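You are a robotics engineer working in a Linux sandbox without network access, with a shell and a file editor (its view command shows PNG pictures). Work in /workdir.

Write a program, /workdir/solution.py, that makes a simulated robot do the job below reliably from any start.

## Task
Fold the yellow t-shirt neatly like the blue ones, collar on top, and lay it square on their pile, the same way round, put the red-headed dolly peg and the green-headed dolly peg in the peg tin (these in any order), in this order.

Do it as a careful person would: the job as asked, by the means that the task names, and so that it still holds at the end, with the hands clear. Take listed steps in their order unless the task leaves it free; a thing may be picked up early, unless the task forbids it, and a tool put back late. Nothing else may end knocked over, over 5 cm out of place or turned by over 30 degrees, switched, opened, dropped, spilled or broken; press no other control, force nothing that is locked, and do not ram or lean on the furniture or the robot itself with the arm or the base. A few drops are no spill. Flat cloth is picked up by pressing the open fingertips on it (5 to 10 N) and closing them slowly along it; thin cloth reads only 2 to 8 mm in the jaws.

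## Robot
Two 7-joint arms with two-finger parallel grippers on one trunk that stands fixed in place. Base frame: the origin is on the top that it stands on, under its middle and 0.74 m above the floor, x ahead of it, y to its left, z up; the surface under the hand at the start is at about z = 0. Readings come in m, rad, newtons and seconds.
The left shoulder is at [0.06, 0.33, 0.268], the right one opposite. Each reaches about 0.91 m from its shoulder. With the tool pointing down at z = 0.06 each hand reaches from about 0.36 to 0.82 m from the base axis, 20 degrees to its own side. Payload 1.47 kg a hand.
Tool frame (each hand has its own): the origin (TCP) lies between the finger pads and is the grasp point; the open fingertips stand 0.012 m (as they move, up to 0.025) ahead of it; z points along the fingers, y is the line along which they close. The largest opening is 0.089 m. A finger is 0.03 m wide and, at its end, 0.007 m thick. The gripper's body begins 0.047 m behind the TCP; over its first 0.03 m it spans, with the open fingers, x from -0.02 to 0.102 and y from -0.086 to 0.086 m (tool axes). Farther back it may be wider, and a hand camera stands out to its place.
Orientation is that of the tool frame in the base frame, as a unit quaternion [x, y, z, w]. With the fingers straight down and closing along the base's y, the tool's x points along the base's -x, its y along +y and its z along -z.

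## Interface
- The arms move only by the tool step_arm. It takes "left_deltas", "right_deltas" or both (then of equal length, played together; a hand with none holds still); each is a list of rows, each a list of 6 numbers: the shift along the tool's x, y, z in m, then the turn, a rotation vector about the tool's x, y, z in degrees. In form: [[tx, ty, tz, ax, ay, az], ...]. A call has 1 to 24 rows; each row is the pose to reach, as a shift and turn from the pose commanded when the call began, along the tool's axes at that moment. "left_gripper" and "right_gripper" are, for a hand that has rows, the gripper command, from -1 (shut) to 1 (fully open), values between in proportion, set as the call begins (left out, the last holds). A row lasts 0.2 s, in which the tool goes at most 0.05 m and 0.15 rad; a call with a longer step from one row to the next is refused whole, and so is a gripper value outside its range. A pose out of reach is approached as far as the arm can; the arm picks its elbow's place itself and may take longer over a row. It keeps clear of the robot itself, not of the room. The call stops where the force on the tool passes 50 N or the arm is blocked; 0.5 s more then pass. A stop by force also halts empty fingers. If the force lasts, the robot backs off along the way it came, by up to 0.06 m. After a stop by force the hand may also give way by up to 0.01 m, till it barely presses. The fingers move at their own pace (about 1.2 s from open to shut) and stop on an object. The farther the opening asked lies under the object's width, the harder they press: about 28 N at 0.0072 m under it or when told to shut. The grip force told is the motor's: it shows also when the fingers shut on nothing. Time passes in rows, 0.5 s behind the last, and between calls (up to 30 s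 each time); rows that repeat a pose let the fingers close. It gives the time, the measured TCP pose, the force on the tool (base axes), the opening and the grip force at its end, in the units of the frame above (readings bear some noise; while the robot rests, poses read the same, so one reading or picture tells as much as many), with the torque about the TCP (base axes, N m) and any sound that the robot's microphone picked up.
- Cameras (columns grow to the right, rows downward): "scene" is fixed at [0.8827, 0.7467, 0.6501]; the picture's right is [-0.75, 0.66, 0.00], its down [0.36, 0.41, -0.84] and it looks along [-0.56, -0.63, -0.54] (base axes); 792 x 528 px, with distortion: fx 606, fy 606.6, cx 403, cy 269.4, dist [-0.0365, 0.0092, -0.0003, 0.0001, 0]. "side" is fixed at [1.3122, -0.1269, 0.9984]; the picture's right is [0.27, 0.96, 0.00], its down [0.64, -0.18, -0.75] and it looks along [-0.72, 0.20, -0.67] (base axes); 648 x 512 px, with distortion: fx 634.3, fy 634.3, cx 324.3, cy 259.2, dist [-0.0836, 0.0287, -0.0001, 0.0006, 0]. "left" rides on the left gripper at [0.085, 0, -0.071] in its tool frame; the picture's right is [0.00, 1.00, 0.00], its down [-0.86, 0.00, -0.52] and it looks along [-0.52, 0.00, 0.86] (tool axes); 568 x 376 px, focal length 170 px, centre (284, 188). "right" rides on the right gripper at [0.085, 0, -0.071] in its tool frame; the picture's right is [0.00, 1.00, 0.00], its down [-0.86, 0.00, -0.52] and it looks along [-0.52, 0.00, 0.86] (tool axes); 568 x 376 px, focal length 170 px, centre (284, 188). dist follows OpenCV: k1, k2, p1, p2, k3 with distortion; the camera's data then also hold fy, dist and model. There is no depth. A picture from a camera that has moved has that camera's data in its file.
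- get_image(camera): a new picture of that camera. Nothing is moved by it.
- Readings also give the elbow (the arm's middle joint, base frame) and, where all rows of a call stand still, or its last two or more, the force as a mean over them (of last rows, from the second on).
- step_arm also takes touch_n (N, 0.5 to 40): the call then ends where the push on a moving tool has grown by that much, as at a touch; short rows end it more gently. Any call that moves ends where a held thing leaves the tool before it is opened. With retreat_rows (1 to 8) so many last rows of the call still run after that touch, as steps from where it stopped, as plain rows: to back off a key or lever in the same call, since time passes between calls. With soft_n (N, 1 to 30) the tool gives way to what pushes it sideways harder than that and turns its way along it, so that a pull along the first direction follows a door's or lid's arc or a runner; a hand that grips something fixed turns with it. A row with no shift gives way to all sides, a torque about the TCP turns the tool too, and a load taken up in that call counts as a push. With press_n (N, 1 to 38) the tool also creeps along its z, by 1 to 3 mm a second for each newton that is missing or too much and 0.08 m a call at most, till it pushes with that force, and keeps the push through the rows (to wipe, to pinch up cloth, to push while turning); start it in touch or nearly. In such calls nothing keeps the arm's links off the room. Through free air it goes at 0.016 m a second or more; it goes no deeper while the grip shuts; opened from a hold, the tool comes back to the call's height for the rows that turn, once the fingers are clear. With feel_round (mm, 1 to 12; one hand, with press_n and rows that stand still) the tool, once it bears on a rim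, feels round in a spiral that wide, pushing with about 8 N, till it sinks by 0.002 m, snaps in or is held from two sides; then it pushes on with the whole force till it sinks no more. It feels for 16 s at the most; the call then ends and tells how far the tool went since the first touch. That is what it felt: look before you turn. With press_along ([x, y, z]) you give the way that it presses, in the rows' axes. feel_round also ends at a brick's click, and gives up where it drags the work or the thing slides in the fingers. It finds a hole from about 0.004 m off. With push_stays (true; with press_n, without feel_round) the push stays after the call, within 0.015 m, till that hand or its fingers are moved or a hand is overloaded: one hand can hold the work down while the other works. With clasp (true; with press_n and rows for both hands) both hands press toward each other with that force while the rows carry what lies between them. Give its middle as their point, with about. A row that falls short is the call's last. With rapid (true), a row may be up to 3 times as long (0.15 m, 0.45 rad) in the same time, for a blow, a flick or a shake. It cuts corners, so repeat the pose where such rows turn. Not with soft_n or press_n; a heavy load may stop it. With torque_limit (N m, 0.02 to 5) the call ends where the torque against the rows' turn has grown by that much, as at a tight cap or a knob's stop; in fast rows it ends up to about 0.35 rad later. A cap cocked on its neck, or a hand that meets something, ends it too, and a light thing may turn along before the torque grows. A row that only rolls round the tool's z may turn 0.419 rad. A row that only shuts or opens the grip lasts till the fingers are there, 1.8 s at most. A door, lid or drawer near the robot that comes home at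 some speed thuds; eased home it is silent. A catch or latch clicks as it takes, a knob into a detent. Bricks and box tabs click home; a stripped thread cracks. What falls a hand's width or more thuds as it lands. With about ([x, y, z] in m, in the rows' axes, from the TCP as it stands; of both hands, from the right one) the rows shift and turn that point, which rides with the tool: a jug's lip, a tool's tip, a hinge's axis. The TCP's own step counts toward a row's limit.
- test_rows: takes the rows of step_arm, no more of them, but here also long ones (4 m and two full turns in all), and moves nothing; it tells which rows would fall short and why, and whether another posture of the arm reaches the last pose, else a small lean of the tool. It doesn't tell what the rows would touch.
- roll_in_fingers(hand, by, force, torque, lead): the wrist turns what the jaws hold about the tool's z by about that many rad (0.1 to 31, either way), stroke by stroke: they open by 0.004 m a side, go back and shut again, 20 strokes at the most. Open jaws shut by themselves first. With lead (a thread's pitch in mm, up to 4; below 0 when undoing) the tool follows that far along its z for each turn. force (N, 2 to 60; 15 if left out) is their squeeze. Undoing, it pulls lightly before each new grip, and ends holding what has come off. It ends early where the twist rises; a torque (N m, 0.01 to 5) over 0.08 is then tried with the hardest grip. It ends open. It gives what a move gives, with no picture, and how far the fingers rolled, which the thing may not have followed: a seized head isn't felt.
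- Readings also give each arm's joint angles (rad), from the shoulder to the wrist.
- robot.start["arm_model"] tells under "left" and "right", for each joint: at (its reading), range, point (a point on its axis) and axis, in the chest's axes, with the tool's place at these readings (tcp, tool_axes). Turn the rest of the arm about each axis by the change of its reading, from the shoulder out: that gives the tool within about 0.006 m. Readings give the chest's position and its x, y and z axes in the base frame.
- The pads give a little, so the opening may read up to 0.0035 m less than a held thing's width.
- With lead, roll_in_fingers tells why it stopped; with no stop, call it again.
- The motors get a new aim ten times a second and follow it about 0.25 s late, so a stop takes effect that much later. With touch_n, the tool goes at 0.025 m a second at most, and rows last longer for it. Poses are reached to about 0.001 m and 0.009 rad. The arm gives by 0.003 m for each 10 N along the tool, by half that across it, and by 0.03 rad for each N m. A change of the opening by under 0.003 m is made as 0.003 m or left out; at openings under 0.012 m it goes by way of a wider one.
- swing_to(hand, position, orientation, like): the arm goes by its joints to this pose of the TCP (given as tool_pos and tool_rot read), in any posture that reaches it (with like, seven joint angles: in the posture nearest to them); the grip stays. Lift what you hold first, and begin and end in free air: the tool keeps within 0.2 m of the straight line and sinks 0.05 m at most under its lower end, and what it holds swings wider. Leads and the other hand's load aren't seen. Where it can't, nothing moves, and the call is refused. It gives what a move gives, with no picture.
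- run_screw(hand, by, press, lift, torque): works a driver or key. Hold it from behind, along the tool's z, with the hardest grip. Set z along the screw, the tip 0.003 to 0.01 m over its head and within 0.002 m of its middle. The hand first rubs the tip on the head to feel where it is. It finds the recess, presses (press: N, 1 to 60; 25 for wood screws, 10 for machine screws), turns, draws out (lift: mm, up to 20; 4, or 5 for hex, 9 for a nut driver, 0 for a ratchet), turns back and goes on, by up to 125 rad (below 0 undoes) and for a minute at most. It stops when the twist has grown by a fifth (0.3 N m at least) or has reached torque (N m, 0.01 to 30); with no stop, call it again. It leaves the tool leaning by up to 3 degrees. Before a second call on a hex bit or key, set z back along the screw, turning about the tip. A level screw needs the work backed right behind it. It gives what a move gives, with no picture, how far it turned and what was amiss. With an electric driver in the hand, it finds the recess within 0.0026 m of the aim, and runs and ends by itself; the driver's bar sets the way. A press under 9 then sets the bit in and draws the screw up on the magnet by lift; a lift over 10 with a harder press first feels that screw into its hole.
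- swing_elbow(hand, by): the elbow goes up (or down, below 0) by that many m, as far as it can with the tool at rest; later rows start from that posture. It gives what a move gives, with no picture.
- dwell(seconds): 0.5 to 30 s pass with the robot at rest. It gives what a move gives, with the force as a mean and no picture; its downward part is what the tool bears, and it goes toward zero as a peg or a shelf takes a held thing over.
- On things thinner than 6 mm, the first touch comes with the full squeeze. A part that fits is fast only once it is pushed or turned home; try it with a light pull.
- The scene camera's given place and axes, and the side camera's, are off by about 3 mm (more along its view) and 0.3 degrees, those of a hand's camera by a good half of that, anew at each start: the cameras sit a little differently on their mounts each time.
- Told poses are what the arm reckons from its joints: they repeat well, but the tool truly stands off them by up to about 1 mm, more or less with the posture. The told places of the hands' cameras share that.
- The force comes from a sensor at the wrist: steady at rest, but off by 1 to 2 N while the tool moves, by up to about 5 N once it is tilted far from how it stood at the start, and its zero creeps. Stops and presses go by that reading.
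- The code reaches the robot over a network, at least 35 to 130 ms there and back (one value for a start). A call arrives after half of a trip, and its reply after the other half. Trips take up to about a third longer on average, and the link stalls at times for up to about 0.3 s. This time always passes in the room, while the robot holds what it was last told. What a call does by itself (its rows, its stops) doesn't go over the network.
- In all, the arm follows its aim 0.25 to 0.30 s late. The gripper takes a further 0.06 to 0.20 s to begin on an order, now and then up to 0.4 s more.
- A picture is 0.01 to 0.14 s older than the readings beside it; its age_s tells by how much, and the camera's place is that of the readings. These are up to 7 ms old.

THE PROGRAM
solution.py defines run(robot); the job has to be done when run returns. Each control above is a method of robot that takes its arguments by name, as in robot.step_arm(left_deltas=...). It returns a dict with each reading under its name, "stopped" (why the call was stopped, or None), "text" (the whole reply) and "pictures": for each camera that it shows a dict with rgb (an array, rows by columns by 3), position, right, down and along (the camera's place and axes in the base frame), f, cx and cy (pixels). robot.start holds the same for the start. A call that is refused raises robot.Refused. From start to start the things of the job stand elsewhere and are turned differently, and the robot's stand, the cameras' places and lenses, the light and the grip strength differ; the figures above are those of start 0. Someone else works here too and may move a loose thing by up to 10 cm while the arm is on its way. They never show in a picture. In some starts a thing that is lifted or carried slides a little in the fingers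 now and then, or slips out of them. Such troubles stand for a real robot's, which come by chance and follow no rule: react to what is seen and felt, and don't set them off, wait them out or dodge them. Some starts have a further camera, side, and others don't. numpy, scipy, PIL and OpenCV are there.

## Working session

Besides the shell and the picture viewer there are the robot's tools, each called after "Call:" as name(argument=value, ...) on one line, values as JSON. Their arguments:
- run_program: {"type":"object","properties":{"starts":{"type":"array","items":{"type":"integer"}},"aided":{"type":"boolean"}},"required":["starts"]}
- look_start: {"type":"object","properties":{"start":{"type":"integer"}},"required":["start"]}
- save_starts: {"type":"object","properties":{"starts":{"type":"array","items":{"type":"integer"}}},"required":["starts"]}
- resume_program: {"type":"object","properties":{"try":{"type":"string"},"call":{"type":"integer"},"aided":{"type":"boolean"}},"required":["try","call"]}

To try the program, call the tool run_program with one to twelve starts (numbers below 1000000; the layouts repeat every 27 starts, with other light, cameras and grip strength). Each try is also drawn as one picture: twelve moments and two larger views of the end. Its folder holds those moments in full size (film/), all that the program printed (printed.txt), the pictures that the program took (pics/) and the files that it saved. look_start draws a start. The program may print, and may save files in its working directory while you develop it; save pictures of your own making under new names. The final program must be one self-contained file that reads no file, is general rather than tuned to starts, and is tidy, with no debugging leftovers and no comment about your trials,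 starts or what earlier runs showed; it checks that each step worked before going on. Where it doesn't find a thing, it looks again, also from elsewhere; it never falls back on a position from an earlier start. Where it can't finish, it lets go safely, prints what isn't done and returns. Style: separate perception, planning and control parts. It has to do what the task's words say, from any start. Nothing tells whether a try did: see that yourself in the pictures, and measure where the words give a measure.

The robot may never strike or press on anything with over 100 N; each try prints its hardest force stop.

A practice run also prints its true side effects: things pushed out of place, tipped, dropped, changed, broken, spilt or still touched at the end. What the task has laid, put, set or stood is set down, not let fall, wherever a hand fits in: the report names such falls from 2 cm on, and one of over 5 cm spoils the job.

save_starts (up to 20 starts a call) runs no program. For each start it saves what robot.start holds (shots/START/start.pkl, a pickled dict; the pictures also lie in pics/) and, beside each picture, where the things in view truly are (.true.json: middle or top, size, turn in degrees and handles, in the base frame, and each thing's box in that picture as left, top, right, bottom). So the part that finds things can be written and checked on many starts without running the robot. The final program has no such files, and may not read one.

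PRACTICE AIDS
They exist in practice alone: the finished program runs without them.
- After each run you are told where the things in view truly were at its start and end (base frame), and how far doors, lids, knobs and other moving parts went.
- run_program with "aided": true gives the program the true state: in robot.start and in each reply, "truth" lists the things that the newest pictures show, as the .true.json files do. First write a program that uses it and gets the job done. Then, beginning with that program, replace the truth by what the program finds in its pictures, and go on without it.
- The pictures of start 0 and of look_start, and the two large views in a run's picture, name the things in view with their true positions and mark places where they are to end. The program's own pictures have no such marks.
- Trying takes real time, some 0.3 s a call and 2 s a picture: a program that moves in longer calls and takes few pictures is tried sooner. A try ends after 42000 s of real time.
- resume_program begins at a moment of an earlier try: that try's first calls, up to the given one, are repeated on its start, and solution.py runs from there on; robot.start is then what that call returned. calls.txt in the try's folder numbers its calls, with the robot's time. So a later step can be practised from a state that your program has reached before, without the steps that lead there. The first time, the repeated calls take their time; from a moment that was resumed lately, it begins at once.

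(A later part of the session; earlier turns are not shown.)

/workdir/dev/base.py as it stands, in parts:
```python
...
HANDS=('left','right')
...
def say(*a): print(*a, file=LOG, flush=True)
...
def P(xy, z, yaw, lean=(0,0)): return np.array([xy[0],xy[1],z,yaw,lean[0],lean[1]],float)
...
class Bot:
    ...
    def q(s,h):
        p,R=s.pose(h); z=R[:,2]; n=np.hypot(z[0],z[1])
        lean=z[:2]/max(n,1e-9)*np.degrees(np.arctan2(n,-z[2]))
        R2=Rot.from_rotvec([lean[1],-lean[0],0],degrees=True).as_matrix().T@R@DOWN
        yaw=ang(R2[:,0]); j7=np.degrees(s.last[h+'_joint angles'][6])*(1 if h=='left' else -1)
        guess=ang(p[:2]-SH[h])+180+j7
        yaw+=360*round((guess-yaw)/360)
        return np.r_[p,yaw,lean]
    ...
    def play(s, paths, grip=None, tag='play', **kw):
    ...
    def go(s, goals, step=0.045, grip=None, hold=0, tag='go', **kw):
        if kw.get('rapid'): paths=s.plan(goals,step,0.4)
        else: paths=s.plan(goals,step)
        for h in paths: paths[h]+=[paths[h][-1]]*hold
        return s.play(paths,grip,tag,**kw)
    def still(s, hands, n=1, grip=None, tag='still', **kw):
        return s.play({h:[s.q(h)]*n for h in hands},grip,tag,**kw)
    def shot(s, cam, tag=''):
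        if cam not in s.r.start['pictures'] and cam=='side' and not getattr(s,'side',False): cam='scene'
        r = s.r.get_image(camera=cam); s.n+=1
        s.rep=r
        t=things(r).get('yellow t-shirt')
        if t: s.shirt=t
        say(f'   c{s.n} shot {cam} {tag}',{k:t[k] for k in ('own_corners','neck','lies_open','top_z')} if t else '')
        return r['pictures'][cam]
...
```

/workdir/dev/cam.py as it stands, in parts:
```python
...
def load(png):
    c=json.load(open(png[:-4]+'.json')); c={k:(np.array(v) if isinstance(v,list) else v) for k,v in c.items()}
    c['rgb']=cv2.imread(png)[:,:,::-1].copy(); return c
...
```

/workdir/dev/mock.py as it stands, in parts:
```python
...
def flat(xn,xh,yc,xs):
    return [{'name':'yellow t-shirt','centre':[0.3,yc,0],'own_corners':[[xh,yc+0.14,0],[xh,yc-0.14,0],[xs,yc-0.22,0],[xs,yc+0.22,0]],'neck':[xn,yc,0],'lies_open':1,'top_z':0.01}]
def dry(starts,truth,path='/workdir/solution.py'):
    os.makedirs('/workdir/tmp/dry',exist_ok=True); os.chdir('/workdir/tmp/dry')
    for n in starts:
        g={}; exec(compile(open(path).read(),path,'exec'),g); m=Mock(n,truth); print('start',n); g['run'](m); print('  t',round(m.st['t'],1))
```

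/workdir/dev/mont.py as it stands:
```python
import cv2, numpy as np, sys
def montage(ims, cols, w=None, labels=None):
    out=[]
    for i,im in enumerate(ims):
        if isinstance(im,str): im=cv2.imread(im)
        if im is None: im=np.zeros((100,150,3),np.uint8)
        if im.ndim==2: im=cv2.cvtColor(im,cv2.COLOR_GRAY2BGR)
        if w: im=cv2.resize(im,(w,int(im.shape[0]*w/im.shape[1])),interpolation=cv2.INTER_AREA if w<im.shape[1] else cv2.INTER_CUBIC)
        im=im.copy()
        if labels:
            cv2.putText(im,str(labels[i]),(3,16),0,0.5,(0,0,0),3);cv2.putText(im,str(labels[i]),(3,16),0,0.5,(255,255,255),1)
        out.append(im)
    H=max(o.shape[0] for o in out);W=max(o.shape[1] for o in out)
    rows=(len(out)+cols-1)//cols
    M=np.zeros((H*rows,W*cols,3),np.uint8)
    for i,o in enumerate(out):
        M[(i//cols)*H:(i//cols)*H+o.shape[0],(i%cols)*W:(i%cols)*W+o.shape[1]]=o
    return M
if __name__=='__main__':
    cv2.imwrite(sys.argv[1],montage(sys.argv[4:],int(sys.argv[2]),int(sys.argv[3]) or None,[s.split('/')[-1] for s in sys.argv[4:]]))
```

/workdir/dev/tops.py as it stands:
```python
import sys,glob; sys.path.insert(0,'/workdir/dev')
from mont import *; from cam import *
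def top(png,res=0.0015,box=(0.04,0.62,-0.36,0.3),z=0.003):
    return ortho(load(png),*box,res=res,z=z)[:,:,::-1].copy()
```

View /workdir/runs/006_start26/film.png

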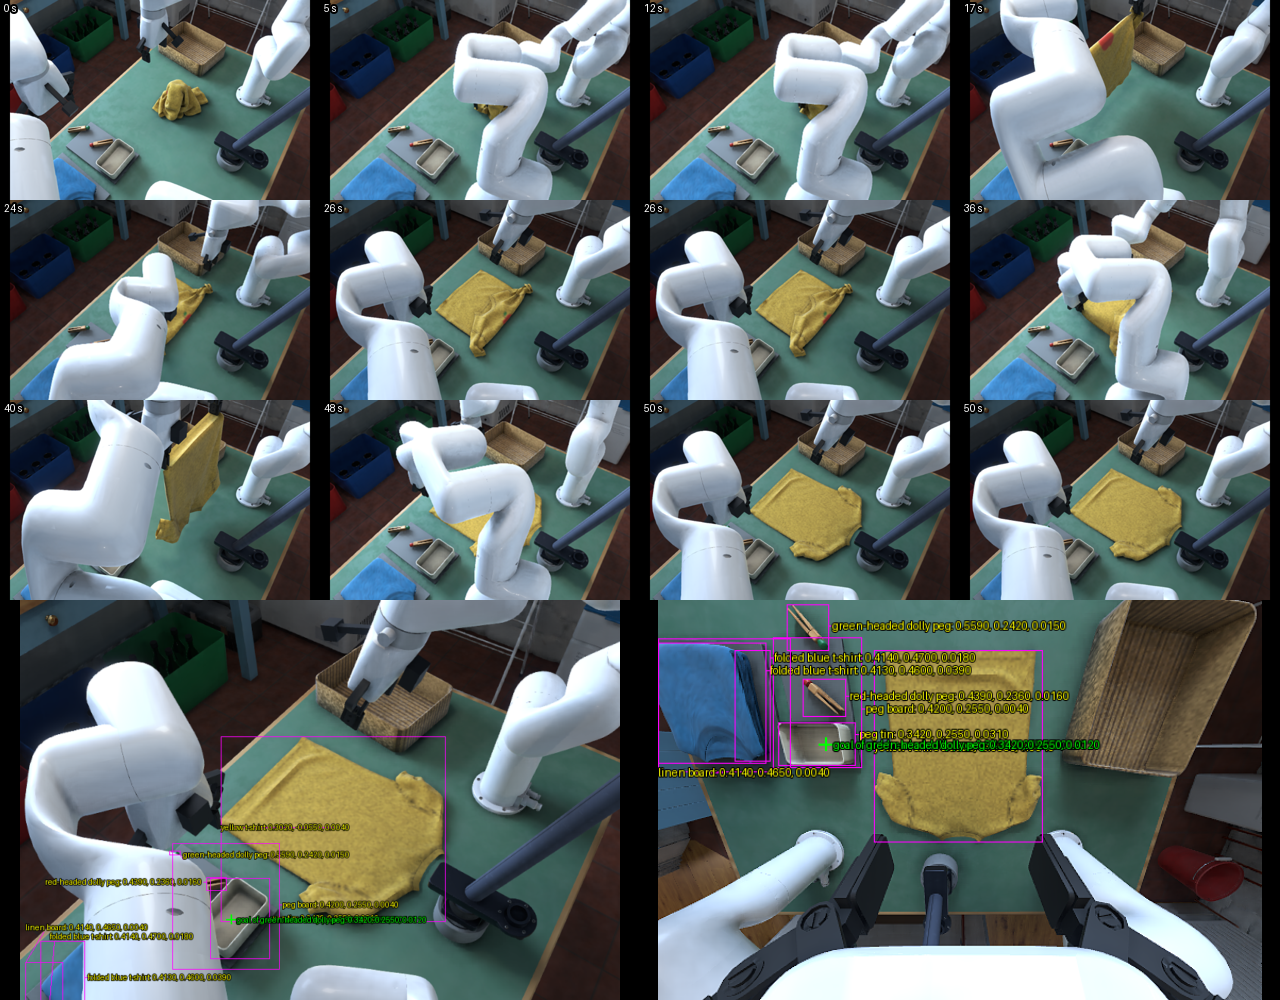

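```bash
cd /workdir; cat runs/006_start26/log.txt | tail -22; python -c "
import sys; sys.path.insert(0,'dev')
from tops import *
import glob
fs=[sorted(glob.glob(f'runs/006_start{s}/pics/*right.png'))[-1] for s in (26,3,0,11,24,1)]
cv2.imwrite('tmp/a.png',montage([top(f) for f in fs],3,None,[f[5:] for f in fs]))"
```

```text
[857s t=15.1 c5] lift l:[0.419 0.117 0.356] F[ 0.1 -0.5 -0.5] w4.4 r:[ 0.421 -0.226  0.356] F[-0.3  0.1 -0.3] w6.1 
[979s t=17.3 c6] stretch l:[0.42  0.146 0.359] F[ 0.2 -2.  -0.2] w4.8 r:[ 0.42  -0.256  0.358] F[ 0.   1.7 -0.1] w6.1 stopped in row 4 (left hand): the force on the tool changed 
   c7 shot scene hang {'own_corners': [[0.411, 0.073, 0.061], [0.428, -0.212, 0.075], [0.41, -0.256, 0.329], [0.418, 0.146, 0.336]], 'neck': [0.441, -0.056, 0.231], 'lies_open': 0.16, 'top_z': 0.354}
[1191s t=21.0 c8] lay l:[0.241 0.122 0.069] F[0.1 0.  0.3] w4.4 r:[ 0.24  -0.233  0.069] F[ 0.  -0.1 -0.3] w6.1 
[1330s t=23.6 c9] release l:[0.242 0.122 0.19 ] F[ 0.3 -0.1  0.5] w39.4 r:[ 0.242 -0.233  0.19 ] F[0.1 0.1 0. ] w40.1 
[1367s t=25.6 c10] look l:[0.35  0.274 0.299] F[0.  0.1 0.2] w88.7 r:[ 0.27  -0.055  0.359] F[-0.2  0.1  0. ] w88.7 
   c11 shot right S1 {'own_corners': [[0.507, 0.082, 0.005], [0.487, -0.235, 0.002], [0.24, -0.255, 0.009], [0.236, 0.139, 0.015]], 'neck': [0.35, -0.062, 0.006], 'lies_open': 0.64, 'top_z': 0.045}
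   c12 shot scene S1 {'own_corners': [[0.507, 0.082, 0.005], [0.487, -0.235, 0.002], [0.24, -0.255, 0.009], [0.236, 0.139, 0.015]], 'neck': [0.35, -0.062, 0.006], 'lies_open': 0.64, 'top_z': 0.045}
[1379s t=27.3 c13] go l:[0.489 0.067 0.12 ] F[-0.2 -0.1 -0.3] w29.9 r:[ 0.471 -0.219  0.12 ] F[ 0.1 -0.5  0.1] w29.6 
[1434s t=29.3 c14] approach l:[0.49  0.069 0.032] F[ 0.1 -0.1  0.3] w29.9 r:[ 0.471 -0.217  0.031] F[-0.2 -0.1 -0.1] w29.6 
[1496s t=30.5 c15] press l:[0.491 0.068 0.027] F[-1.5  0.3  6.2] w30.3 r:[ 0.472 -0.216  0.027] F[-1.9  0.   7.8] w29.9 
[1817s t=36.1 c16] close l:[0.492 0.066 0.027] F[-0.1 -1.4  6.6] w4.1 r:[ 0.473 -0.215  0.027] F[-0.7  0.6  7.8] w3.1 
   c17 shot left held {'own_corners': [[0.509, 0.066, 0.001], [0.487, -0.225, 0.001], [0.24, -0.255, 0.009], [0.237, 0.139, 0.015]], 'neck': [0.352, -0.063, 0.006], 'lies_open': 0.62, 'top_z': 0.045}
   c18 shot right held {'own_corners': [[0.509, 0.066, 0.001], [0.487, -0.225, 0.001], [0.24, -0.255, 0.009], [0.237, 0.139, 0.015]], 'neck': [0.352, -0.063, 0.006], 'lies_open': 0.62, 'top_z': 0.045}
[1966s t=39.2 c19] lift l:[0.249 0.088 0.445] F[-0.1 -1.9 -0.5] w4.1 r:[ 0.249 -0.198  0.447] F[ 0.7  2.1 -0.6] w3.1 
[2009s t=40.3 c20] stretch l:[0.249 0.089 0.446] F[ 0.  -2.9 -0.1] w4.1 r:[ 0.25  -0.201  0.447] F[-0.3  2.9 -0.4] w3.1 stopped in row 2 (right hand): the force on the tool changed
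   c21 shot scene hang2 {'own_corners': [[0.265, 0.09, 0.42], [0.263, -0.209, 0.415], [0.242, -0.222, 0.115], [0.234, 0.136, 0.127]], 'neck': [0.221, -0.066, 0.048], 'lies_open': 0.2, 'top_z': 0.434}
[2190s t=44.7 c22] lay l:[0.509 0.086 0.034] F[-0.2 -1.9  0.2] w4.1 r:[ 0.507 -0.199  0.033] F[ 0.   1.8 -0.1] w3.1 
[2231s t=47.9 c23] release l:[0.509 0.086 0.154] F[-0.1 -0.1 -0.1] w29.9 r:[ 0.508 -0.2    0.153] F[0.2 0.1 0. ] w30.3 
[2238s t=49.5 c24] look l:[0.351 0.276 0.301] F[-0.1 -0.2  0. ] w88.7 r:[ 0.268 -0.056  0.36 ] F[0.2 0.1 0.1] w88.7 
   c25 shot right S2 {'own_corners': [[0.524, 0.104, 0.002], [0.525, -0.213, 0.002], [0.22, -0.223, 0.001], [0.221, 0.114, 0.001]], 'neck': [0.103, -0.06, 0.002], 'lies_open': 0.94, 'top_z': 0.03}
   c26 shot scene S2 {'own_corners': [[0.524, 0.104, 0.002], [0.525, -0.213, 0.002], [0.22, -0.223, 0.001], [0.221, 0.114, 0.001]], 'neck': [0.103, -0.06, 0.002], 'lies_open': 0.94, 'top_z': 0.03}
```

View /workdir/tmp/a.png

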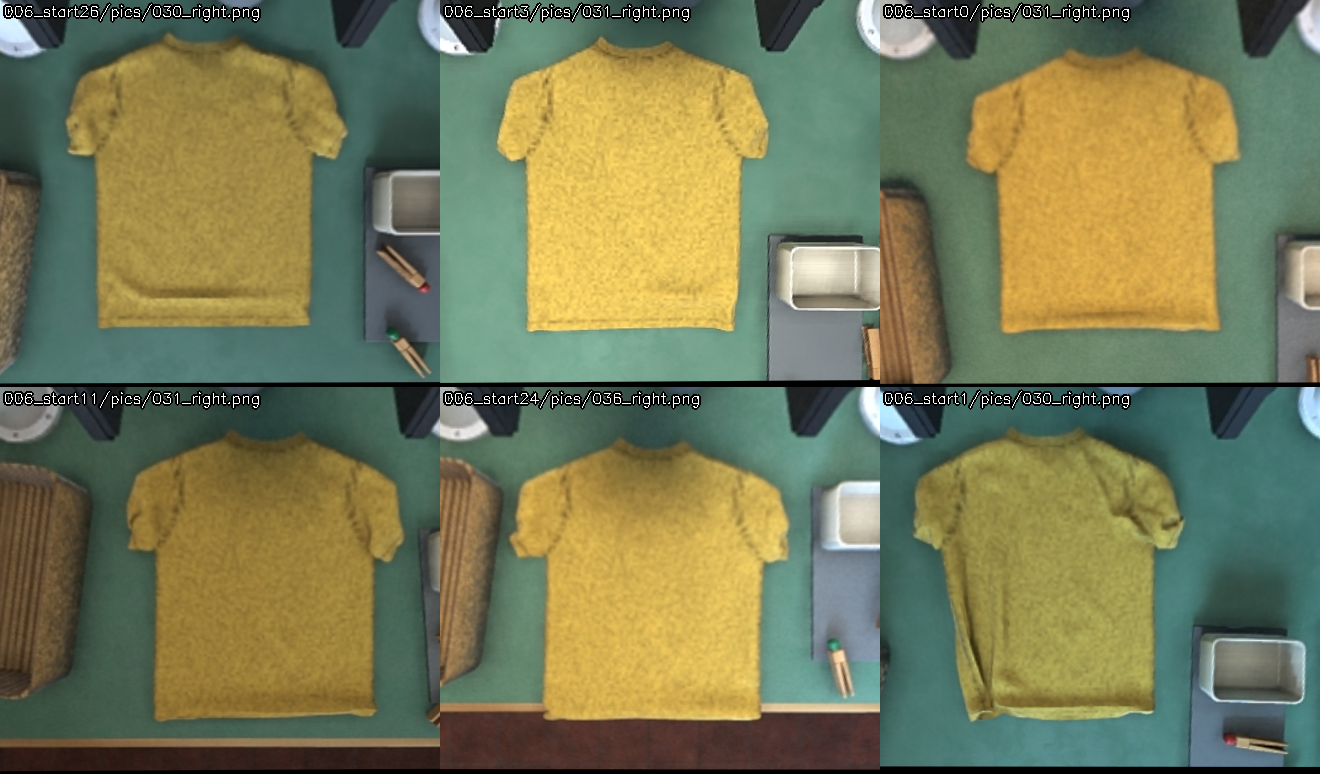

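```bash
cd /workdir; python - <<'E'
import json,glob,numpy as np
for n in range(27):
    T={}
    for f in glob.glob(f'shots/{n}/pics/*.true.json'):
        for t in json.load(open(f))['things']:
            if 'centre' in t and (t['name'] not in T or t['centre'][2]>T[t['name']]['centre'][2]): T[t['name']]=t
    p=T['folded blue t-shirt']; c=np.array(p['centre'])
    print(n,c[:2],'far-right d=%.2f near-right %.2f'%(np.hypot(c[0]+.11-.06,c[1]-.07+.33),np.hypot(c[0]-.11-.06,c[1]-.07+.33)),'board',T['peg board']['centre'][:2],'heap',T['yellow t-shirt']['centre'][:2])
print(p); print(T['yellow t-shirt']); print(T['red-headed dolly peg']); print(T['peg tin'])
E
```

```text
0 [0.519 0.51 ] far-right d=0.96 near-right 0.85 board [0.52, 0.305] heap [0.316, -0.126]
1 [0.519 0.41 ] far-right d=0.88 near-right 0.76 board [0.529, 0.174] heap [0.424, -0.191]
2 [0.393 0.456] far-right d=0.84 near-right 0.75 board [0.37, 0.255] heap [0.242, -0.102]
3 [0.519 0.41 ] far-right d=0.88 near-right 0.76 board [0.52, 0.205] heap [0.316, -0.238]
4 [0.519 0.41 ] far-right d=0.88 near-right 0.76 board [0.522, 0.195] heap [0.345, -0.257]
5 [0.398 0.452] far-right d=0.84 near-right 0.75 board [0.37, 0.255] heap [0.242, -0.19]
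6 [0.363 0.462] far-right d=0.83 near-right 0.75 board [0.37, 0.255] heap [0.284, -0.137]
7 [0.567 0.405] far-right d=0.91 near-right 0.77 board [0.52, 0.205] heap [0.433, -0.224]
8 [0.508 0.411] far-right d=0.87 near-right 0.75 board [0.523, 0.188] heap [0.41, -0.223]
9 [0.398 0.448] far-right d=0.84 near-right 0.74 board [0.37, 0.255] heap [0.257, -0.143]
10 [0.434 0.512] far-right d=0.91 near-right 0.82 board [0.42, 0.305] heap [0.297, -0.102]
11 [0.366 0.56 ] far-right d=0.92 near-right 0.84 board [0.377, 0.342] heap [0.202, -0.002]
12 [0.531 0.405] far-right d=0.88 near-right 0.76 board [0.52, 0.205] heap [0.425, -0.161]
13 [0.519 0.41 ] far-right d=0.88 near-right 0.76 board [0.52, 0.205] heap [0.333, -0.14]
14 [0.526 0.404] far-right d=0.88 near-right 0.75 board [0.53, 0.194] heap [0.412, -0.185]
15 [0.48  0.461] far-right d=0.89 near-right 0.78 board [0.47, 0.255] heap [0.327, -0.177]
16 [0.425 0.556] far-right d=0.94 near-right 0.85 board [0.381, 0.333] heap [0.233, -0.073]
17 [0.519 0.41 ] far-right d=0.88 near-right 0.76 board [0.528, 0.188] heap [0.41, -0.171]
18 [0.369 0.46 ] far-right d=0.83 near-right 0.75 board [0.373, 0.234] heap [0.27, -0.176]Traceback (most recent call last):
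  File "<stdin>", line 8, in <module>
KeyError: 'peg board'
```

```bash
cd /workdir; cat > dev/e5.py <<'E'
def pinch(b,goals,w,force=7,plain=False):
    up={h:q+[0,0,0.035,0,0,0] for h,q in goals.items()}
    b.go({h:[up[h],goals[h]] for h in goals},grip=w,tag='approach')
    b.still(list(goals),3,press_n=force,tag='press')
    if plain:
        b.still(list(goals),3,grip=0,tag='close plain')
    else: b.still(list(goals),1,grip=0,press_n=force,tag='close')
def look(b,x,yc,tag,z=0.34):
    b.go({'right':P((x,yc),z,180,(15,0)),'left':P((0.35,yc+0.33),0.25,180)},grip=0.089,step=0.1,rapid=True,tag='look')
    b.shot('right',tag); b.shot('scene',tag)
def release(b,hands,w=0.035,rise=0.09):
    b.play({h:[b.q(h)]*3+[b.q(h)+np.array([0,0,rise,0,0,0])*k/3 for k in (1,2,3)] for h in hands},grip=w,tag='release')
def side(b,s,yc,sleeve,hem,plain):
    own,other=('left','right') if s>0 else ('right','left'); w=0.03; f=0.09
    G={};W={}
    for h,(x,edge),lean in ((own,sleeve,(-14,0)),(other,hem,(8,0))):
        g=edge-w/2+0.004; r=g-w/2-f; end=f+0.012-r+0.004
        G[h]=P((x,yc+s*g),0.033,180,lean)
        W[h]=[P((x,yc+s*(g+(end-g)*k)),0.032+zz*r+dz,180,lean) for k,zz,dz in ((0.2,0.55,0),(0.5,0.85,0.003),(0.8,0.5,0.008),(1,0,0.012))]
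    b.go({h:G[h]+[0,0,0.1,0,0,0] for h in G},grip=w,step=0.1,rapid=True)
    pinch(b,G,w,plain=plain)
    b.shot(own,'held'); b.shot(other,'held')
    b.go(W,step=0.03,tag='fold')
    b.shot(own,'laid'); b.shot(other,'laid');b.shot('scene')
    release(b,HANDS)
def run(robot):
    b=Bot(robot); b.side=True; yc=-0.0533; x0=0.0925; x1=0.529
    side(b,-1,yc,(0.195,0.198),(0.505,0.160),True)
    look(b,0.27,yc,'R')
    yc-=0.008
    side(b,1,yc,(0.195,0.192),(0.505,0.160),False)
    look(b,0.27,yc,'L')
    yc+=0.008; w=0.03
    g=x1-w/2+0.003; xf=x0+0.226; r=g-w/2-xf; end=xf+0.012-r+0.008
    G={'left':P((g,yc+0.064),0.037,270,(0,-6)),'right':P((g,yc-0.064),0.037,90,(0,6))}
    b.go({h:G[h]+[0,0,0.1,0,0,0] for h in G},grip=w,step=0.1,rapid=True)
    pinch(b,G,w)
    b.shot('left','held'); b.shot('right','held')
    W={h:[P((g+(end-g)*k,G[h][1]),0.032+zz*r+dz,G[h][3],(l,G[h][5])) for k,zz,dz,l in ((0.2,0.55,0,0),(0.5,0.85,0.003,0),(0.8,0.5,0.012,-8),(1,0,0.022,-12))] for h in G}
    b.go(W,step=0.035,tag='fold')
    b.shot('left','laid'); b.shot('right','laid');b.shot('scene')
    release(b,HANDS)
    look(b,0.24,yc,'H',0.28)
    w=0.045; g=xf+0.012-w/2+0.003
    b.go({'right':P((0.3,yc-0.25),0.25,150,(0,20)),'left':P((g,yc),0.14,90)},grip={'left':w,'right':0.089},step=0.1,rapid=True)
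    pinch(b,{'left':P((g,yc),0.045,90)},w)
    b.shot('left','held'); b.shot('right','held')
    b.go({'left':[P((g-0.04,yc),0.13,90),P((g-0.06,yc),0.34,90)]},step=0.035,tag='lift')
    b.shot('scene','hang'); b.shot('side','hang'); b.shot('right','hang')
    px,py=0.413,0.46; near=px-0.115; far=px+0.115
    b.go({'left':[P((0.33,0.2),0.35,180),P((near+0.0,py),0.34,270)],'right':[P((0.33,-0.15),0.25,160,(0,30)),P((0.38,0.0),0.25,170,(0,45))]},step=0.035,tag='carry')
    b.shot('scene','hang'); b.shot('side','hang'); b.shot('right','hang')
    b.go({'left':[P((near+0.005,py),0.30,270),P((near+0.06,py),0.255,270),P((far-0.07,py),0.15,270),P((far-0.018,py),0.092,270)]},step=0.025,tag='lay')
    b.shot('scene','laid'); b.shot('side','laid'); b.shot('right','laid'); b.shot('left','laid')
    release(b,['left'],0.05)
    b.go({'left':P((px-0.03,py),0.26,180,(15,0))},grip=0.089,step=0.1,rapid=True)
    b.shot('left','end'); b.shot('right','end'); b.shot('side'); say(b.shirt)
E
cat dev/base.py dev/e5.py > solution.py
python - <<'E'
import sys; sys.path.insert(0,'/workdir/dev')
from mock import *
dry([26],lambda s: flat(0.1,0.53,-0.05,0.22))
E
python -c "
import json
for t in json.load(open('/workdir/shots/26/pics/000_scene.true.json'))['things']: print(t)"
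```

```text
start 26
  call 13: clearance 0.017 row 5 set() {'left': array([ 0.2 , -0.03,  0.13]), 'right': array([0.5 , 0.  , 0.13])}
  call 19: clearance 0.021 row 15 {'left j7'} {'left': array([0.15, 0.01, 0.05]), 'right': array([ 0.16, -0.12,  0.05])}
  call 20: clearance 0.021 row 0 {'left j7'} {'left': array([0.15, 0.01, 0.14]), 'right': array([ 0.16, -0.12,  0.14])}
  t 53.4
{'name': 'yellow t-shirt', 'centre': [0.303, -0.112, 0.032], 'corners': [[0.199, -0.186, 0.009], [0.283, -0.219, 0.002], [0.383, -0.019, 0.003], [0.328, -0.002, 0.004]], 'top_z': 0.111, 'own_corners': [[0.28, -0.035, 0.001], [0.304, -0.104, 0.001], [0.217, -0.183, 0.001], [0.365, -0.04, 0.001]], 'lies_open': 0.21, 'neck': [0.3, -0.199, 0.005], 'box': [375, 210, 523, 318]}
{'name': 'red-headed dolly peg', 'centre': [0.439, 0.236, 0.016], 'size': [0.09, 0.016, 0.016], 'yaw': 47.0, 'tilt': 0, 'foot_top_z': [0.008, 0.024], 'box': [210, 366, 272, 389]}
{'name': 'peg tin', 'top': [0.342, 0.255, 0.012], 'size': [0.119, 0.079], 'yaw': 90.0}
{'name': 'green-headed dolly peg', 'centre': [0.559, 0.242, 0.015], 'size': [0.09, 0.016, 0.016], 'yaw': -139.0, 'tilt': 10, 'foot_top_z': [0.0, 0.029], 'box': [151, 331, 211, 352]}
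{'name': 'folded blue t-shirt', 'centre': [0.413, 0.46, 0.039], 'size': [0.189, 0.229, 0.021], 'yaw': 89.0, 'tilt': 0, 'foot_top_z': [0.029, 0.05], 'box': [114, 416, 229, 543]}
{'name': 'peg tin', 'centre': [0.342, 0.255, 0.031], 'size': [0.125, 0.085, 0.045], 'yaw': 90.0, 'tilt': 0, 'foot_top_z': [0.008, 0.053], 'box': [226, 367, 329, 473]}
{'name': 'peg board', 'centre': [0.42, 0.255, 0.004], 'size': [0.14, 0.26, 0.008], 'yaw': 90.0, 'tilt': 0, 'foot_top_z': [0.0, 0.008], 'box': [147, 321, 342, 487]}
{'name': 'folded blue t-shirt', 'centre': [0.414, 0.47, 0.018], 'size': [0.189, 0.229, 0.021], 'yaw': 86.0, 'tilt': 0, 'foot_top_z': [0.006, 0.03], 'box': [199, 509, 226, 543]}
{'name': 'linen board', 'centre': [0.414, 0.465, 0.004], 'size': [0.22, 0.26, 0.008], 'yaw': 87.0, 'tilt': 0, 'foot_top_z': [0.0, 0.008], 'box': [120, 402, 265, 543]}
```

```bash
cd /workdir; python - <<'E'
s=open('dev/e5.py').read()
s=s.replace("0.037,270,(0,-6)),'right':P((g,yc-0.064),0.037,90,(0,6))}","0.037,278,(0,-6)),'right':P((g,yc-0.064),0.037,82,(0,6))}")
s=s.replace("0.032+zz*r+dz,G[h][3],(l,G[h][5]))","0.032+zz*r+dz,G[h][3]+k*(-16 if h=='left' else 16),(l,G[h][5]))")
open('dev/e5.py','w').write(s)
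E
cat dev/base.py dev/e5.py > solution.py
python - <<'E'
import sys; sys.path.insert(0,'/workdir/dev')
from mock import *
dry([26],lambda s: flat(0.1,0.53,-0.05,0.22))
E
```

```text
start 26
  call 13: clearance 0.017 row 5 set() {'left': array([ 0.2 , -0.03,  0.13]), 'right': array([0.5 , 0.  , 0.13])}
  call 19: clearance 0.021 row 7 {'left j7'} {'left': array([0.15, 0.01, 0.05]), 'right': array([ 0.15, -0.12,  0.05])}
  call 20: clearance 0.022 row 4 {'left j7'} {'left': array([0.15, 0.01, 0.14]), 'right': array([ 0.15, -0.12,  0.14])}
  t 53.6
```

Call:
resume_program(try="006_start26", call=26, aided=true)

```text
start 26: the program ran to its end; ended at 118 s after 66 calls; force stops 0; side effects: none; picture: runs/007_start26/film.png
truly, at the start (base frame, m): yellow t-shirt middle [0.303, -0.112, 0.032], its own corners (two of the hem, then the upper outer ends) [[0.28, -0.035, 0.001], [0.304, -0.104, 0.001], [0.217, -0.183, 0.001], [0.365, -0.04, 0.001]], the middle of its top edge [0.3, -0.199, 0.005], 21% lying open; red-headed dolly peg middle [0.439, 0.236, 0.016], turned 47.0 degrees; peg tin top [0.342, 0.255, 0.012], turned 90.0 degrees; green-headed dolly peg middle [0.559, 0.242, 0.015], turned -139.0 degrees; folded blue t-shirt middle [0.413, 0.46, 0.039], turned 89.0 degrees; peg tin middle [0.342, 0.255, 0.031], turned 90.0 degrees; peg board middle [0.42, 0.255, 0.004], turned 90.0 degrees; folded blue t-shirt middle [0.414, 0.47, 0.018], turned 86.0 degrees; linen board middle [0.414, 0.465, 0.004], turned 87.0 degrees
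truly, at the end (base frame, m): yellow t-shirt middle [0.394, 0.458, 0.066], its own corners (two of the hem, then the upper outer ends) [[0.327, 0.433, 0.059], [0.354, 0.536, 0.051], [0.284, 0.508, 0.025], [0.334, 0.371, 0.018]], the middle of its top edge [0.333, 0.474, 0.051], 30% lying open; red-headed dolly peg middle [0.439, 0.236, 0.016], turned 47.0 degrees; peg tin top [0.342, 0.255, 0.012], turned 90.0 degrees; green-headed dolly peg middle [0.559, 0.242, 0.015], turned -139.0 degrees; folded blue t-shirt middle [0.413, 0.46, 0.039], turned 89.0 degrees; folded blue t-shirt middle [0.414, 0.47, 0.018], turned 86.0 degrees; linen board middle [0.414, 0.465, 0.004], turned 87.0 degrees; peg tin middle [0.342, 0.255, 0.031], turned 90.0 degrees; peg board middle [0.42, 0.255, 0.004], turned 90.0 degrees
```

```bash
cd /workdir; cut -c1-260 runs/007_start26/log.txt; ls runs/007_start26/pics | grep png | tr '\n' ' '
```

```text
[10s t=52.3 c1] go l:[ 0.505 -0.202  0.134] F[ 0.  -0.1 -0.1] w30.3 r:[ 0.195 -0.24   0.134] F[ 0.  -0.2 -0.2] w29.6 
[36s t=54.3 c2] approach l:[ 0.505 -0.202  0.032] F[-0.4 -0.4  0.3] w30.3 r:[ 0.195 -0.24   0.032] F[ 0.2 -0.1  0.2] w29.6 
[64s t=55.6 c3] press l:[ 0.507 -0.204  0.029] F[-1.5  0.6  7.5] w30.9 r:[ 0.195 -0.24   0.03 ] F[-1.   0.9  8.6] w30.3 
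[110s t=57.6 c4] close plain l:[ 0.508 -0.203  0.029] F[0.5 0.2 6.6] w3.7 r:[ 0.196 -0.239  0.03 ] F[0.6 1.5 8.1] w2.4 
   c5 shot right held {'own_corners': [[0.533, 0.093, 0.002], [0.527, -0.204, 0.001], [0.222, -0.23, 0.001], [0.228, 0.113, 0.001]], 'neck': [0.107, -0.062, 0.002], 'lies_open': 0.92, 'top_z': 0.026}
   c6 shot left held {'own_corners': [[0.533, 0.093, 0.002], [0.527, -0.204, 0.001], [0.222, -0.23, 0.001], [0.228, 0.113, 0.001]], 'neck': [0.107, -0.062, 0.002], 'lies_open': 0.92, 'top_z': 0.026}
[175s t=60.0 c7] fold l:[ 0.502 -0.114  0.039] F[-0.3 -0.4  0.3] w3.7 r:[ 0.193 -0.078  0.04 ] F[ 0.3 -0.5  0.1] w2.4 
   c8 shot right laid {'own_corners': [[0.533, 0.092, 0.002], [0.521, -0.115, 0.012], [0.22, -0.103, 0.017], [0.228, 0.113, 0.001]], 'neck': [0.106, -0.06, 0.002], 'lies_open': 0.74, 'top_z': 0.035}
   c9 shot left laid {'own_corners': [[0.533, 0.092, 0.002], [0.521, -0.115, 0.012], [0.22, -0.103, 0.017], [0.228, 0.113, 0.001]], 'neck': [0.106, -0.06, 0.002], 'lies_open': 0.74, 'top_z': 0.035}
   c10 shot scene  {'own_corners': [[0.533, 0.092, 0.002], [0.521, -0.115, 0.012], [0.22, -0.103, 0.017], [0.228, 0.113, 0.001]], 'neck': [0.106, -0.06, 0.002], 'lies_open': 0.74, 'top_z': 0.035}
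[235s t=62.6 c11] release l:[ 0.503 -0.114  0.129] F[ 0.  -0.2 -0.1] w34.3 r:[ 0.193 -0.078  0.13 ] F[ 0.1  0.5 -0.3] w35.4 
[243s t=65.1 c12] look l:[0.35  0.277 0.249] F[ 0.1 -0.2  0.1] w88.7 r:[ 0.272 -0.053  0.34 ] F[-0.1  0.  -0.2] w88.7 
   c13 shot right R {'own_corners': [[0.533, 0.092, 0.002], [0.523, -0.1, 0.02], [0.223, -0.111, 0.02], [0.228, 0.113, 0.001]], 'neck': [0.106, -0.061, 0.002], 'lies_open': 0.74, 'top_z': 0.03}
   c14 shot scene R {'own_corners': [[0.533, 0.092, 0.002], [0.523, -0.1, 0.02], [0.223, -0.111, 0.02], [0.228, 0.113, 0.001]], 'neck': [0.106, -0.061, 0.002], 'lies_open': 0.74, 'top_z': 0.03}
[251s t=66.8 c15] go l:[0.194 0.12  0.134] F[ 0.5 -0.6  0. ] w29.9 r:[0.503 0.088 0.132] F[ 0.3  0.1 -0.4] w29.9 
[260s t=68.0 c16] approach l:[0.196 0.119 0.033] F[0.  0.  0.2] w29.9 r:[0.506 0.089 0.033] F[-0.1  0.2  0.2] w29.9 
[287s t=69.2 c17] press l:[0.195 0.118 0.029] F[-1.3 -0.4  8.6] w30.3 r:[0.507 0.09  0.028] F[-1.  -0.5  5.5] w29.9 
[343s t=71.5 c18] close l:[0.195 0.116 0.029] F[ 0.  -1.9  7.8] w4.1 r:[0.508 0.089 0.027] F[-0.8 -1.7  6.7] w2.4 
   c19 shot left held {'own_corners': [[0.53, 0.089, 0.001], [0.527, -0.086, 0.02], [0.227, -0.107, 0.02], [0.23, 0.116, 0.001]], 'neck': [0.111, -0.056, 0.002], 'lies_open': 0.73, 'top_z': 0.03}
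   c20 shot right held {'own_corners': [[0.53, 0.089, 0.001], [0.527, -0.086, 0.02], [0.227, -0.107, 0.02], [0.23, 0.116, 0.001]], 'neck': [0.111, -0.056, 0.002], 'lies_open': 0.73, 'top_z': 0.03}
[447s t=74.6 c21] fold l:[ 0.194 -0.028  0.04 ] F[0.1 0.  0.7] w4.1 r:[0.504 0.002 0.04 ] F[-0.2  0.3 -0.2] w2.4 
   c22 shot left laid {'own_corners': [[0.526, 0.003, 0.013], [0.527, -0.087, 0.02], [0.227, -0.107, 0.02], [0.223, -0.02, 0.015]], 'neck': [0.11, -0.058, 0.002], 'lies_open': 0.53, 'top_z': 0.035}
   c23 shot right laid {'own_corners': [[0.526, 0.003, 0.013], [0.527, -0.087, 0.02], [0.227, -0.107, 0.02], [0.223, -0.02, 0.015]], 'neck': [0.11, -0.058, 0.002], 'lies_open': 0.53, 'top_z': 0.035}
   c24 shot scene  {'own_corners': [[0.526, 0.003, 0.013], [0.527, -0.087, 0.02], [0.227, -0.107, 0.02], [0.223, -0.02, 0.015]], 'neck': [0.11, -0.058, 0.002], 'lies_open': 0.53, 'top_z': 0.035}
[511s t=77.3 c25] release l:[ 0.194 -0.029  0.13 ] F[ 0.4 -0.3  0.1] w34.7 r:[0.503 0.002 0.13 ] F[ 0.2  0.2 -0.1] w35.4 
[516s t=78.8 c26] look l:[0.35  0.268 0.25 ] F[-0.2 -0.5 -0.1] w88.7 r:[ 0.269 -0.061  0.34 ] F[-0.5  0.  -0.3] w88.7 
   c27 shot right L {'own_corners': [[0.528, 0.005, 0.015], [0.527, -0.087, 0.02], [0.227, -0.107, 0.02], [0.222, -0.018, 0.016]], 'neck': [0.11, -0.058, 0.002], 'lies_open': 0.54, 'top_z': 0.034}
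   c28 shot scene L {'own_corners': [[0.528, 0.005, 0.015], [0.527, -0.087, 0.02], [0.227, -0.107, 0.02], [0.222, -0.018, 0.016]], 'neck': [0.11, -0.058, 0.002], 'lies_open': 0.54, 'top_z': 0.034}
[526s t=80.8 c29] go l:[0.518 0.01  0.137] F[0.3 0.  0.3] w29.9 r:[ 0.518 -0.118  0.137] F[ 0.4  0.3 -0.1] w29.9 
[538s t=82.1 c30] approach l:[0.517 0.011 0.037] F[ 0.1 -0.6  0.4] w29.9 r:[ 0.517 -0.118  0.036] F[ 0.1  0.  -0.1] w29.9 
[567s t=83.3 c31] press l:[0.518 0.01  0.03 ] F[-0.1  0.3  3.2] w29.9 r:[ 0.518 -0.116  0.03 ] F[-1.3 -0.7  5.1] w30.3 
[606s t=84.8 c32] close l:[0.518 0.008 0.03 ] F[-1.4  0.6  7.4] w3.1 r:[ 0.518 -0.116  0.029] F[-1.   0.3  6. ] w3.1 
   c33 shot left held {'own_corners': [[0.52, -0.002, 0.022], [0.528, -0.091, 0.022], [0.236, -0.108, 0.02], [0.231, -0.017, 0.016]], 'neck': [0.119, -0.059, 0.002], 'lies_open': 0.53, 'top_z': 0.034}
   c34 shot right held {'own_corners': [[0.52, -0.002, 0.022], [0.528, -0.091, 0.022], [0.236, -0.108, 0.02], [0.231, -0.017, 0.016]], 'neck': [0.119, -0.059, 0.002], 'lies_open': 0.53, 'top_z': 0.034}
[734s t=89.0 c35] fold l:[0.154 0.012 0.05 ] F[ 0.3 -0.3  0.4] w3.1 r:[ 0.153 -0.12   0.052] F[-0.1  0.2  0.1] w3.1 
   c36 shot left laid {'own_corners': [[0.152, 0.001, 0.043], [0.15, -0.094, 0.047], [0.228, -0.109, 0.016], [0.223, -0.019, 0.016]], 'neck': [0.115, -0.06, 0.002], 'lies_open': 0.27, 'top_z': 0.054}
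   c37 shot right laid {'own_corners': [[0.151, 0.001, 0.043], [0.15, -0.094, 0.047], [0.228, -0.109, 0.016], [0.223, -0.019, 0.016]], 'neck': [0.115, -0.06, 0.002], 'lies_open': 0.27, 'top_z': 0.054}
   c38 shot scene  {'own_corners': [[0.151, 0.001, 0.043], [0.15, -0.094, 0.047], [0.228, -0.109, 0.016], [0.223, -0.019, 0.016]], 'neck': [0.115, -0.06, 0.002], 'lies_open': 0.27, 'top_z': 0.054}
[821s t=91.6 c39] release l:[0.155 0.012 0.141] F[ 0.4 -0.6  0.4] w35.4 r:[ 0.154 -0.119  0.142] F[ 0.3  0.3 -0.2] w35.4 
[840s t=94.0 c40] look l:[0.35  0.276 0.249] F[ 0.3 -0.1 -0.1] w88.7 r:[ 0.24  -0.054  0.278] F[ 0.1  0.1 -0.2] w88.4 
   c41 shot right H {'own_corners': [[0.127, 0.005, 0.032], [0.119, -0.089, 0.01], [0.229, -0.108, 0.017], [0.224, -0.019, 0.016]], 'neck': [0.115, -0.06, 0.002], 'lies_open': 0.27, 'top_z': 0.053}
   c42 shot scene H {'own_corners': [[0.127, 0.005, 0.032], [0.119, -0.089, 0.01], [0.229, -0.108, 0.017], [0.224, -0.019, 0.016]], 'neck': [0.115, -0.06, 0.002], 'lies_open': 0.27, 'top_z': 0.053}
[850s t=95.5 c43] go l:[ 0.31  -0.053  0.14 ] F[ 0.2 -0.3  0.1] w44.5 r:[ 0.3   -0.303  0.25 ] F[-0.3  0.2 -0.2] w88.4 
[863s t=96.7 c44] approach l:[ 0.311 -0.054  0.045] F[-0.1 -0.4  0.3] w44.5 r:[ 0.3   -0.304  0.25 ] F[-0.2 -0.1 -0.1] w88.4 
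[897s t=97.9 c45] press l:[ 0.311 -0.054  0.037] F[-0.1 -0.2  0.2] w44.5 r:[ 0.3   -0.304  0.25 ] F[-0.1  0.3 -0.2] w88.4 
[958s t=100.3 c46] close l:[ 0.312 -0.055  0.03 ] F[0.5 1.  7.2] w3.1 r:[ 0.3   -0.304  0.25 ] F[-0.2  0.3  0. ] w88.4 
   c47 shot left held {'own_corners': [[0.134, 0.004, 0.031], [0.123, -0.09, 0.009], [0.231, -0.107, 0.017], [0.225, -0.019, 0.016]], 'neck': [0.115, -0.06, 0.002], 'lies_open': 0.27, 'top_z': 0.053}
   c48 shot right held {'own_corners': [[0.134, 0.004, 0.031], [0.123, -0.09, 0.009], [0.231, -0.107, 0.017], [0.225, -0.019, 0.016]], 'neck': [0.115, -0.06, 0.002], 'lies_open': 0.27, 'top_z': 0.053}
[1028s t=103.3 c49] lift l:[ 0.252 -0.052  0.338] F[ 0.3 -0.3 -0.5] w3.1 r:[ 0.3   -0.304  0.25 ] F[-0.3  0.3  0.2] w88.4 
   c50 shot scene hang {'own_corners': [[0.251, -0.011, 0.095], [0.183, -0.1, 0.105], [0.276, -0.127, 0.075], [0.239, 0.035, 0.085]], 'neck': [0.228, -0.061, 0.094], 'lies_open': 0.16, 'top_z': 0.329}
   c51 shot side hang {'own_corners': [[0.252, -0.011, 0.096], [0.184, -0.099, 0.105], [0.28, -0.127, 0.075], [0.239, 0.034, 0.084]], 'neck': [0.227, -0.061, 0.095], 'lies_open': 0.16, 'top_z': 0.329}
   c52 shot right hang {'own_corners': [[0.252, -0.011, 0.096], [0.19, -0.096, 0.104], [0.283, -0.126, 0.075], [0.242, 0.033, 0.084]], 'neck': [0.227, -0.061, 0.095], 'lies_open': 0.16, 'top_z': 0.329}
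[1171s t=108.8 c53] carry l:[0.297 0.46  0.34 ] F[ 0.1 -0.4 -0.5] w3.1 r:[0.381 0.    0.25 ] F[-0.6  0.1  0. ] w88.4 
   c54 shot scene hang {'own_corners': [[0.299, 0.421, 0.096], [0.33, 0.53, 0.102], [0.254, 0.526, 0.075], [0.304, 0.385, 0.08]], 'neck': [0.33, 0.469, 0.097], 'lies_open': 0.14, 'top_z': 0.329}
   c55 shot side hang {'own_corners': [[0.298, 0.421, 0.096], [0.336, 0.511, 0.101], [0.261, 0.515, 0.073], [0.295, 0.363, 0.082]], 'neck': [0.335, 0.47, 0.098], 'lies_open': 0.14, 'top_z': 0.329}
   c56 shot right hang {'own_corners': [[0.297, 0.425, 0.096], [0.337, 0.51, 0.101], [0.261, 0.516, 0.073], [0.291, 0.358, 0.083]], 'neck': [0.337, 0.471, 0.098], 'lies_open': 0.15, 'top_z': 0.329}
[1275s t=112.8 c57] lay l:[0.511 0.46  0.092] F[-0.7 -0.3  0.1] w3.1 r:[0.38  0.001 0.25 ] F[-0.5 -0.4 -0.1] w88.4 
   c58 shot scene laid {'own_corners': [[0.329, 0.434, 0.06], [0.354, 0.536, 0.051], [0.283, 0.507, 0.028], [0.333, 0.372, 0.019]], 'neck': [0.333, 0.474, 0.051], 'lies_open': 0.3, 'top_z': 0.097}
   c59 shot side laid {'own_corners': [[0.329, 0.434, 0.06], [0.354, 0.536, 0.051], [0.283, 0.507, 0.028], [0.333, 0.372, 0.019]], 'neck': [0.333, 0.474, 0.051], 'lies_open': 0.3, 'top_z': 0.097}
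   c60 shot right laid {'own_corners': [[0.329, 0.434, 0.06], [0.354, 0.536, 0.051], [0.283, 0.507, 0.028], [0.333, 0.372, 0.019]], 'neck': [0.333, 0.474, 0.051], 'lies_open': 0.3, 'top_z': 0.097}
   c61 shot left laid {'own_corners': [[0.329, 0.434, 0.06], [0.354, 0.536, 0.051], [0.283, 0.507, 0.028], [0.333, 0.372, 0.019]], 'neck': [0.333, 0.474, 0.051], 'lies_open': 0.3, 'top_z': 0.097}
[1344s t=115.4 c62] release l:[0.51  0.461 0.183] F[ 0.2 -0.4  0.1] w49.6 r:[0.38  0.001 0.25 ] F[-0.6 -0.2  0. ] w88.4 
[1352s t=117.8 c63] go l:[0.384 0.46  0.26 ] F[-0.1 -0.3  0.2] w88.4 r:[0.38 0.   0.25] F[-0.4 -0.1 -0.1] w88.4 
   c64 shot left end {'own_corners': [[0.327, 0.433, 0.059], [0.354, 0.536, 0.051], [0.284, 0.508, 0.025], [0.334, 0.371, 0.018]], 'neck': [0.333, 0.474, 0.051], 'lies_open': 0.3, 'top_z': 0.097}
   c65 shot right end {'own_corners': [[0.327, 0.433, 0.059], [0.354, 0.536, 0.051], [0.284, 0.508, 0.025], [0.334, 0.371, 0.018]], 'neck': [0.333, 0.474, 0.051], 'lies_open': 0.3, 'top_z': 0.097}
   c66 shot side  {'own_corners': [[0.327, 0.433, 0.059], [0.354, 0.536, 0.051], [0.284, 0.508, 0.025], [0.334, 0.371, 0.018]], 'neck': [0.333, 0.474, 0.051], 'lies_open': 0.3, 'top_z': 0.097}
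{'name': 'yellow t-shirt', 'centre': [0.394, 0.458, 0.066], 'corners': [[0.286, 0.524, 0.025], [0.308, 0.358, 0.029], [0.518, 0.43, 0.069], [0.405, 0.587, 0.047]], 'top_z': 0.097, 'own_corners': [[0.327, 0.433, 0.059], [0.354, 0.536, 0.051], [0.284, 0.508, 0.0
034_scene.png 040_right.png 041_left.png 043_right.png 044_left.png 045_scene.png 048_right.png 049_scene.png 055_left.png 056_right.png 058_left.png 059_right.png 060_scene.png 063_right.png 064_scene.png 070_left.png 071_right.png 073_left.png 074_right.png 075_scene.png 078_right.png 079_scene.png 085_left.png 086_right.png 088_scene.png 089_side.png 090_right.png 093_scene.png 094_side.png 095_right.png 097_scene.png 098_side.png 099_right.png 100_left.png 103_left.png 104_right.png 105_side.png 
```

View /workdir/runs/007_start26/film.png

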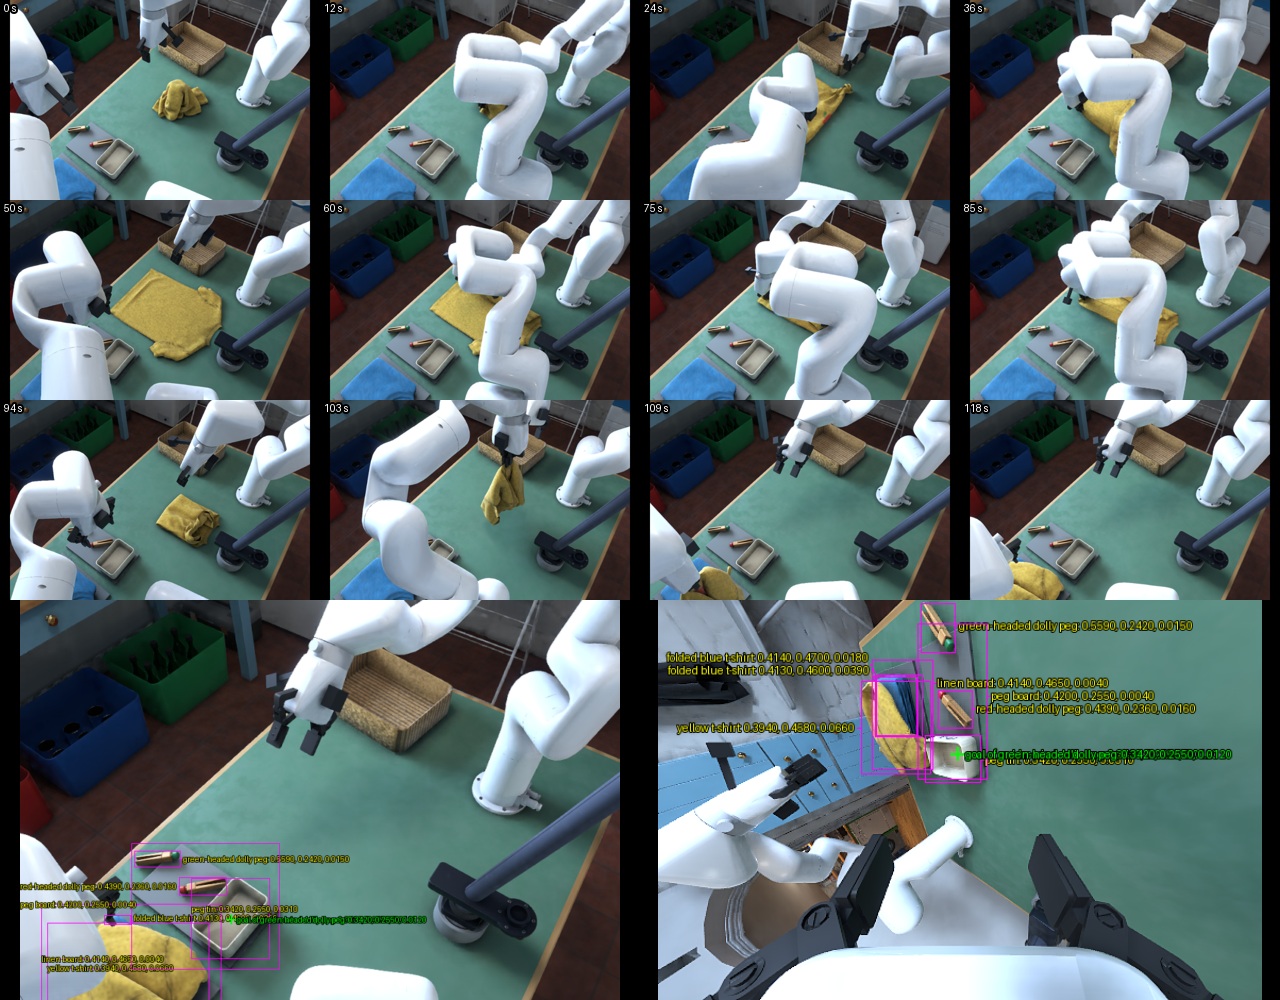

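```bash
cd /workdir; python -c "
import sys; sys.path.insert(0,'dev')
from tops import *
d='runs/007_start26/pics/'
ims=[top(d+f,0.0012,(0.05,0.58,-0.3,0.2),0.01) for f in ('048_right.png','063_right.png','078_right.png')]
ims.append(top(d+'103_left.png',0.0012,(0.15,0.68,0.2,0.7),0.06))
for f,(x,y,w) in (('064_scene.png',(300,150,330)),('079_scene.png',(300,150,330)),('089_side.png',(150,100,300)),('088_scene.png',(330,60,300)),('094_side.png',(340,90,300)),('098_side.png',(340,120,300)),('105_side.png',(340,120,300)),('090_right.png',(150,0,300))):
    ims.append(cv2.resize(cv2.imread(d+f)[y:y+w,x:x+w],(417,417),interpolation=cv2.INTER_CUBIC))
cv2.imwrite('tmp/a.png',montage(ims,4))"
```

```text
(no output)
```

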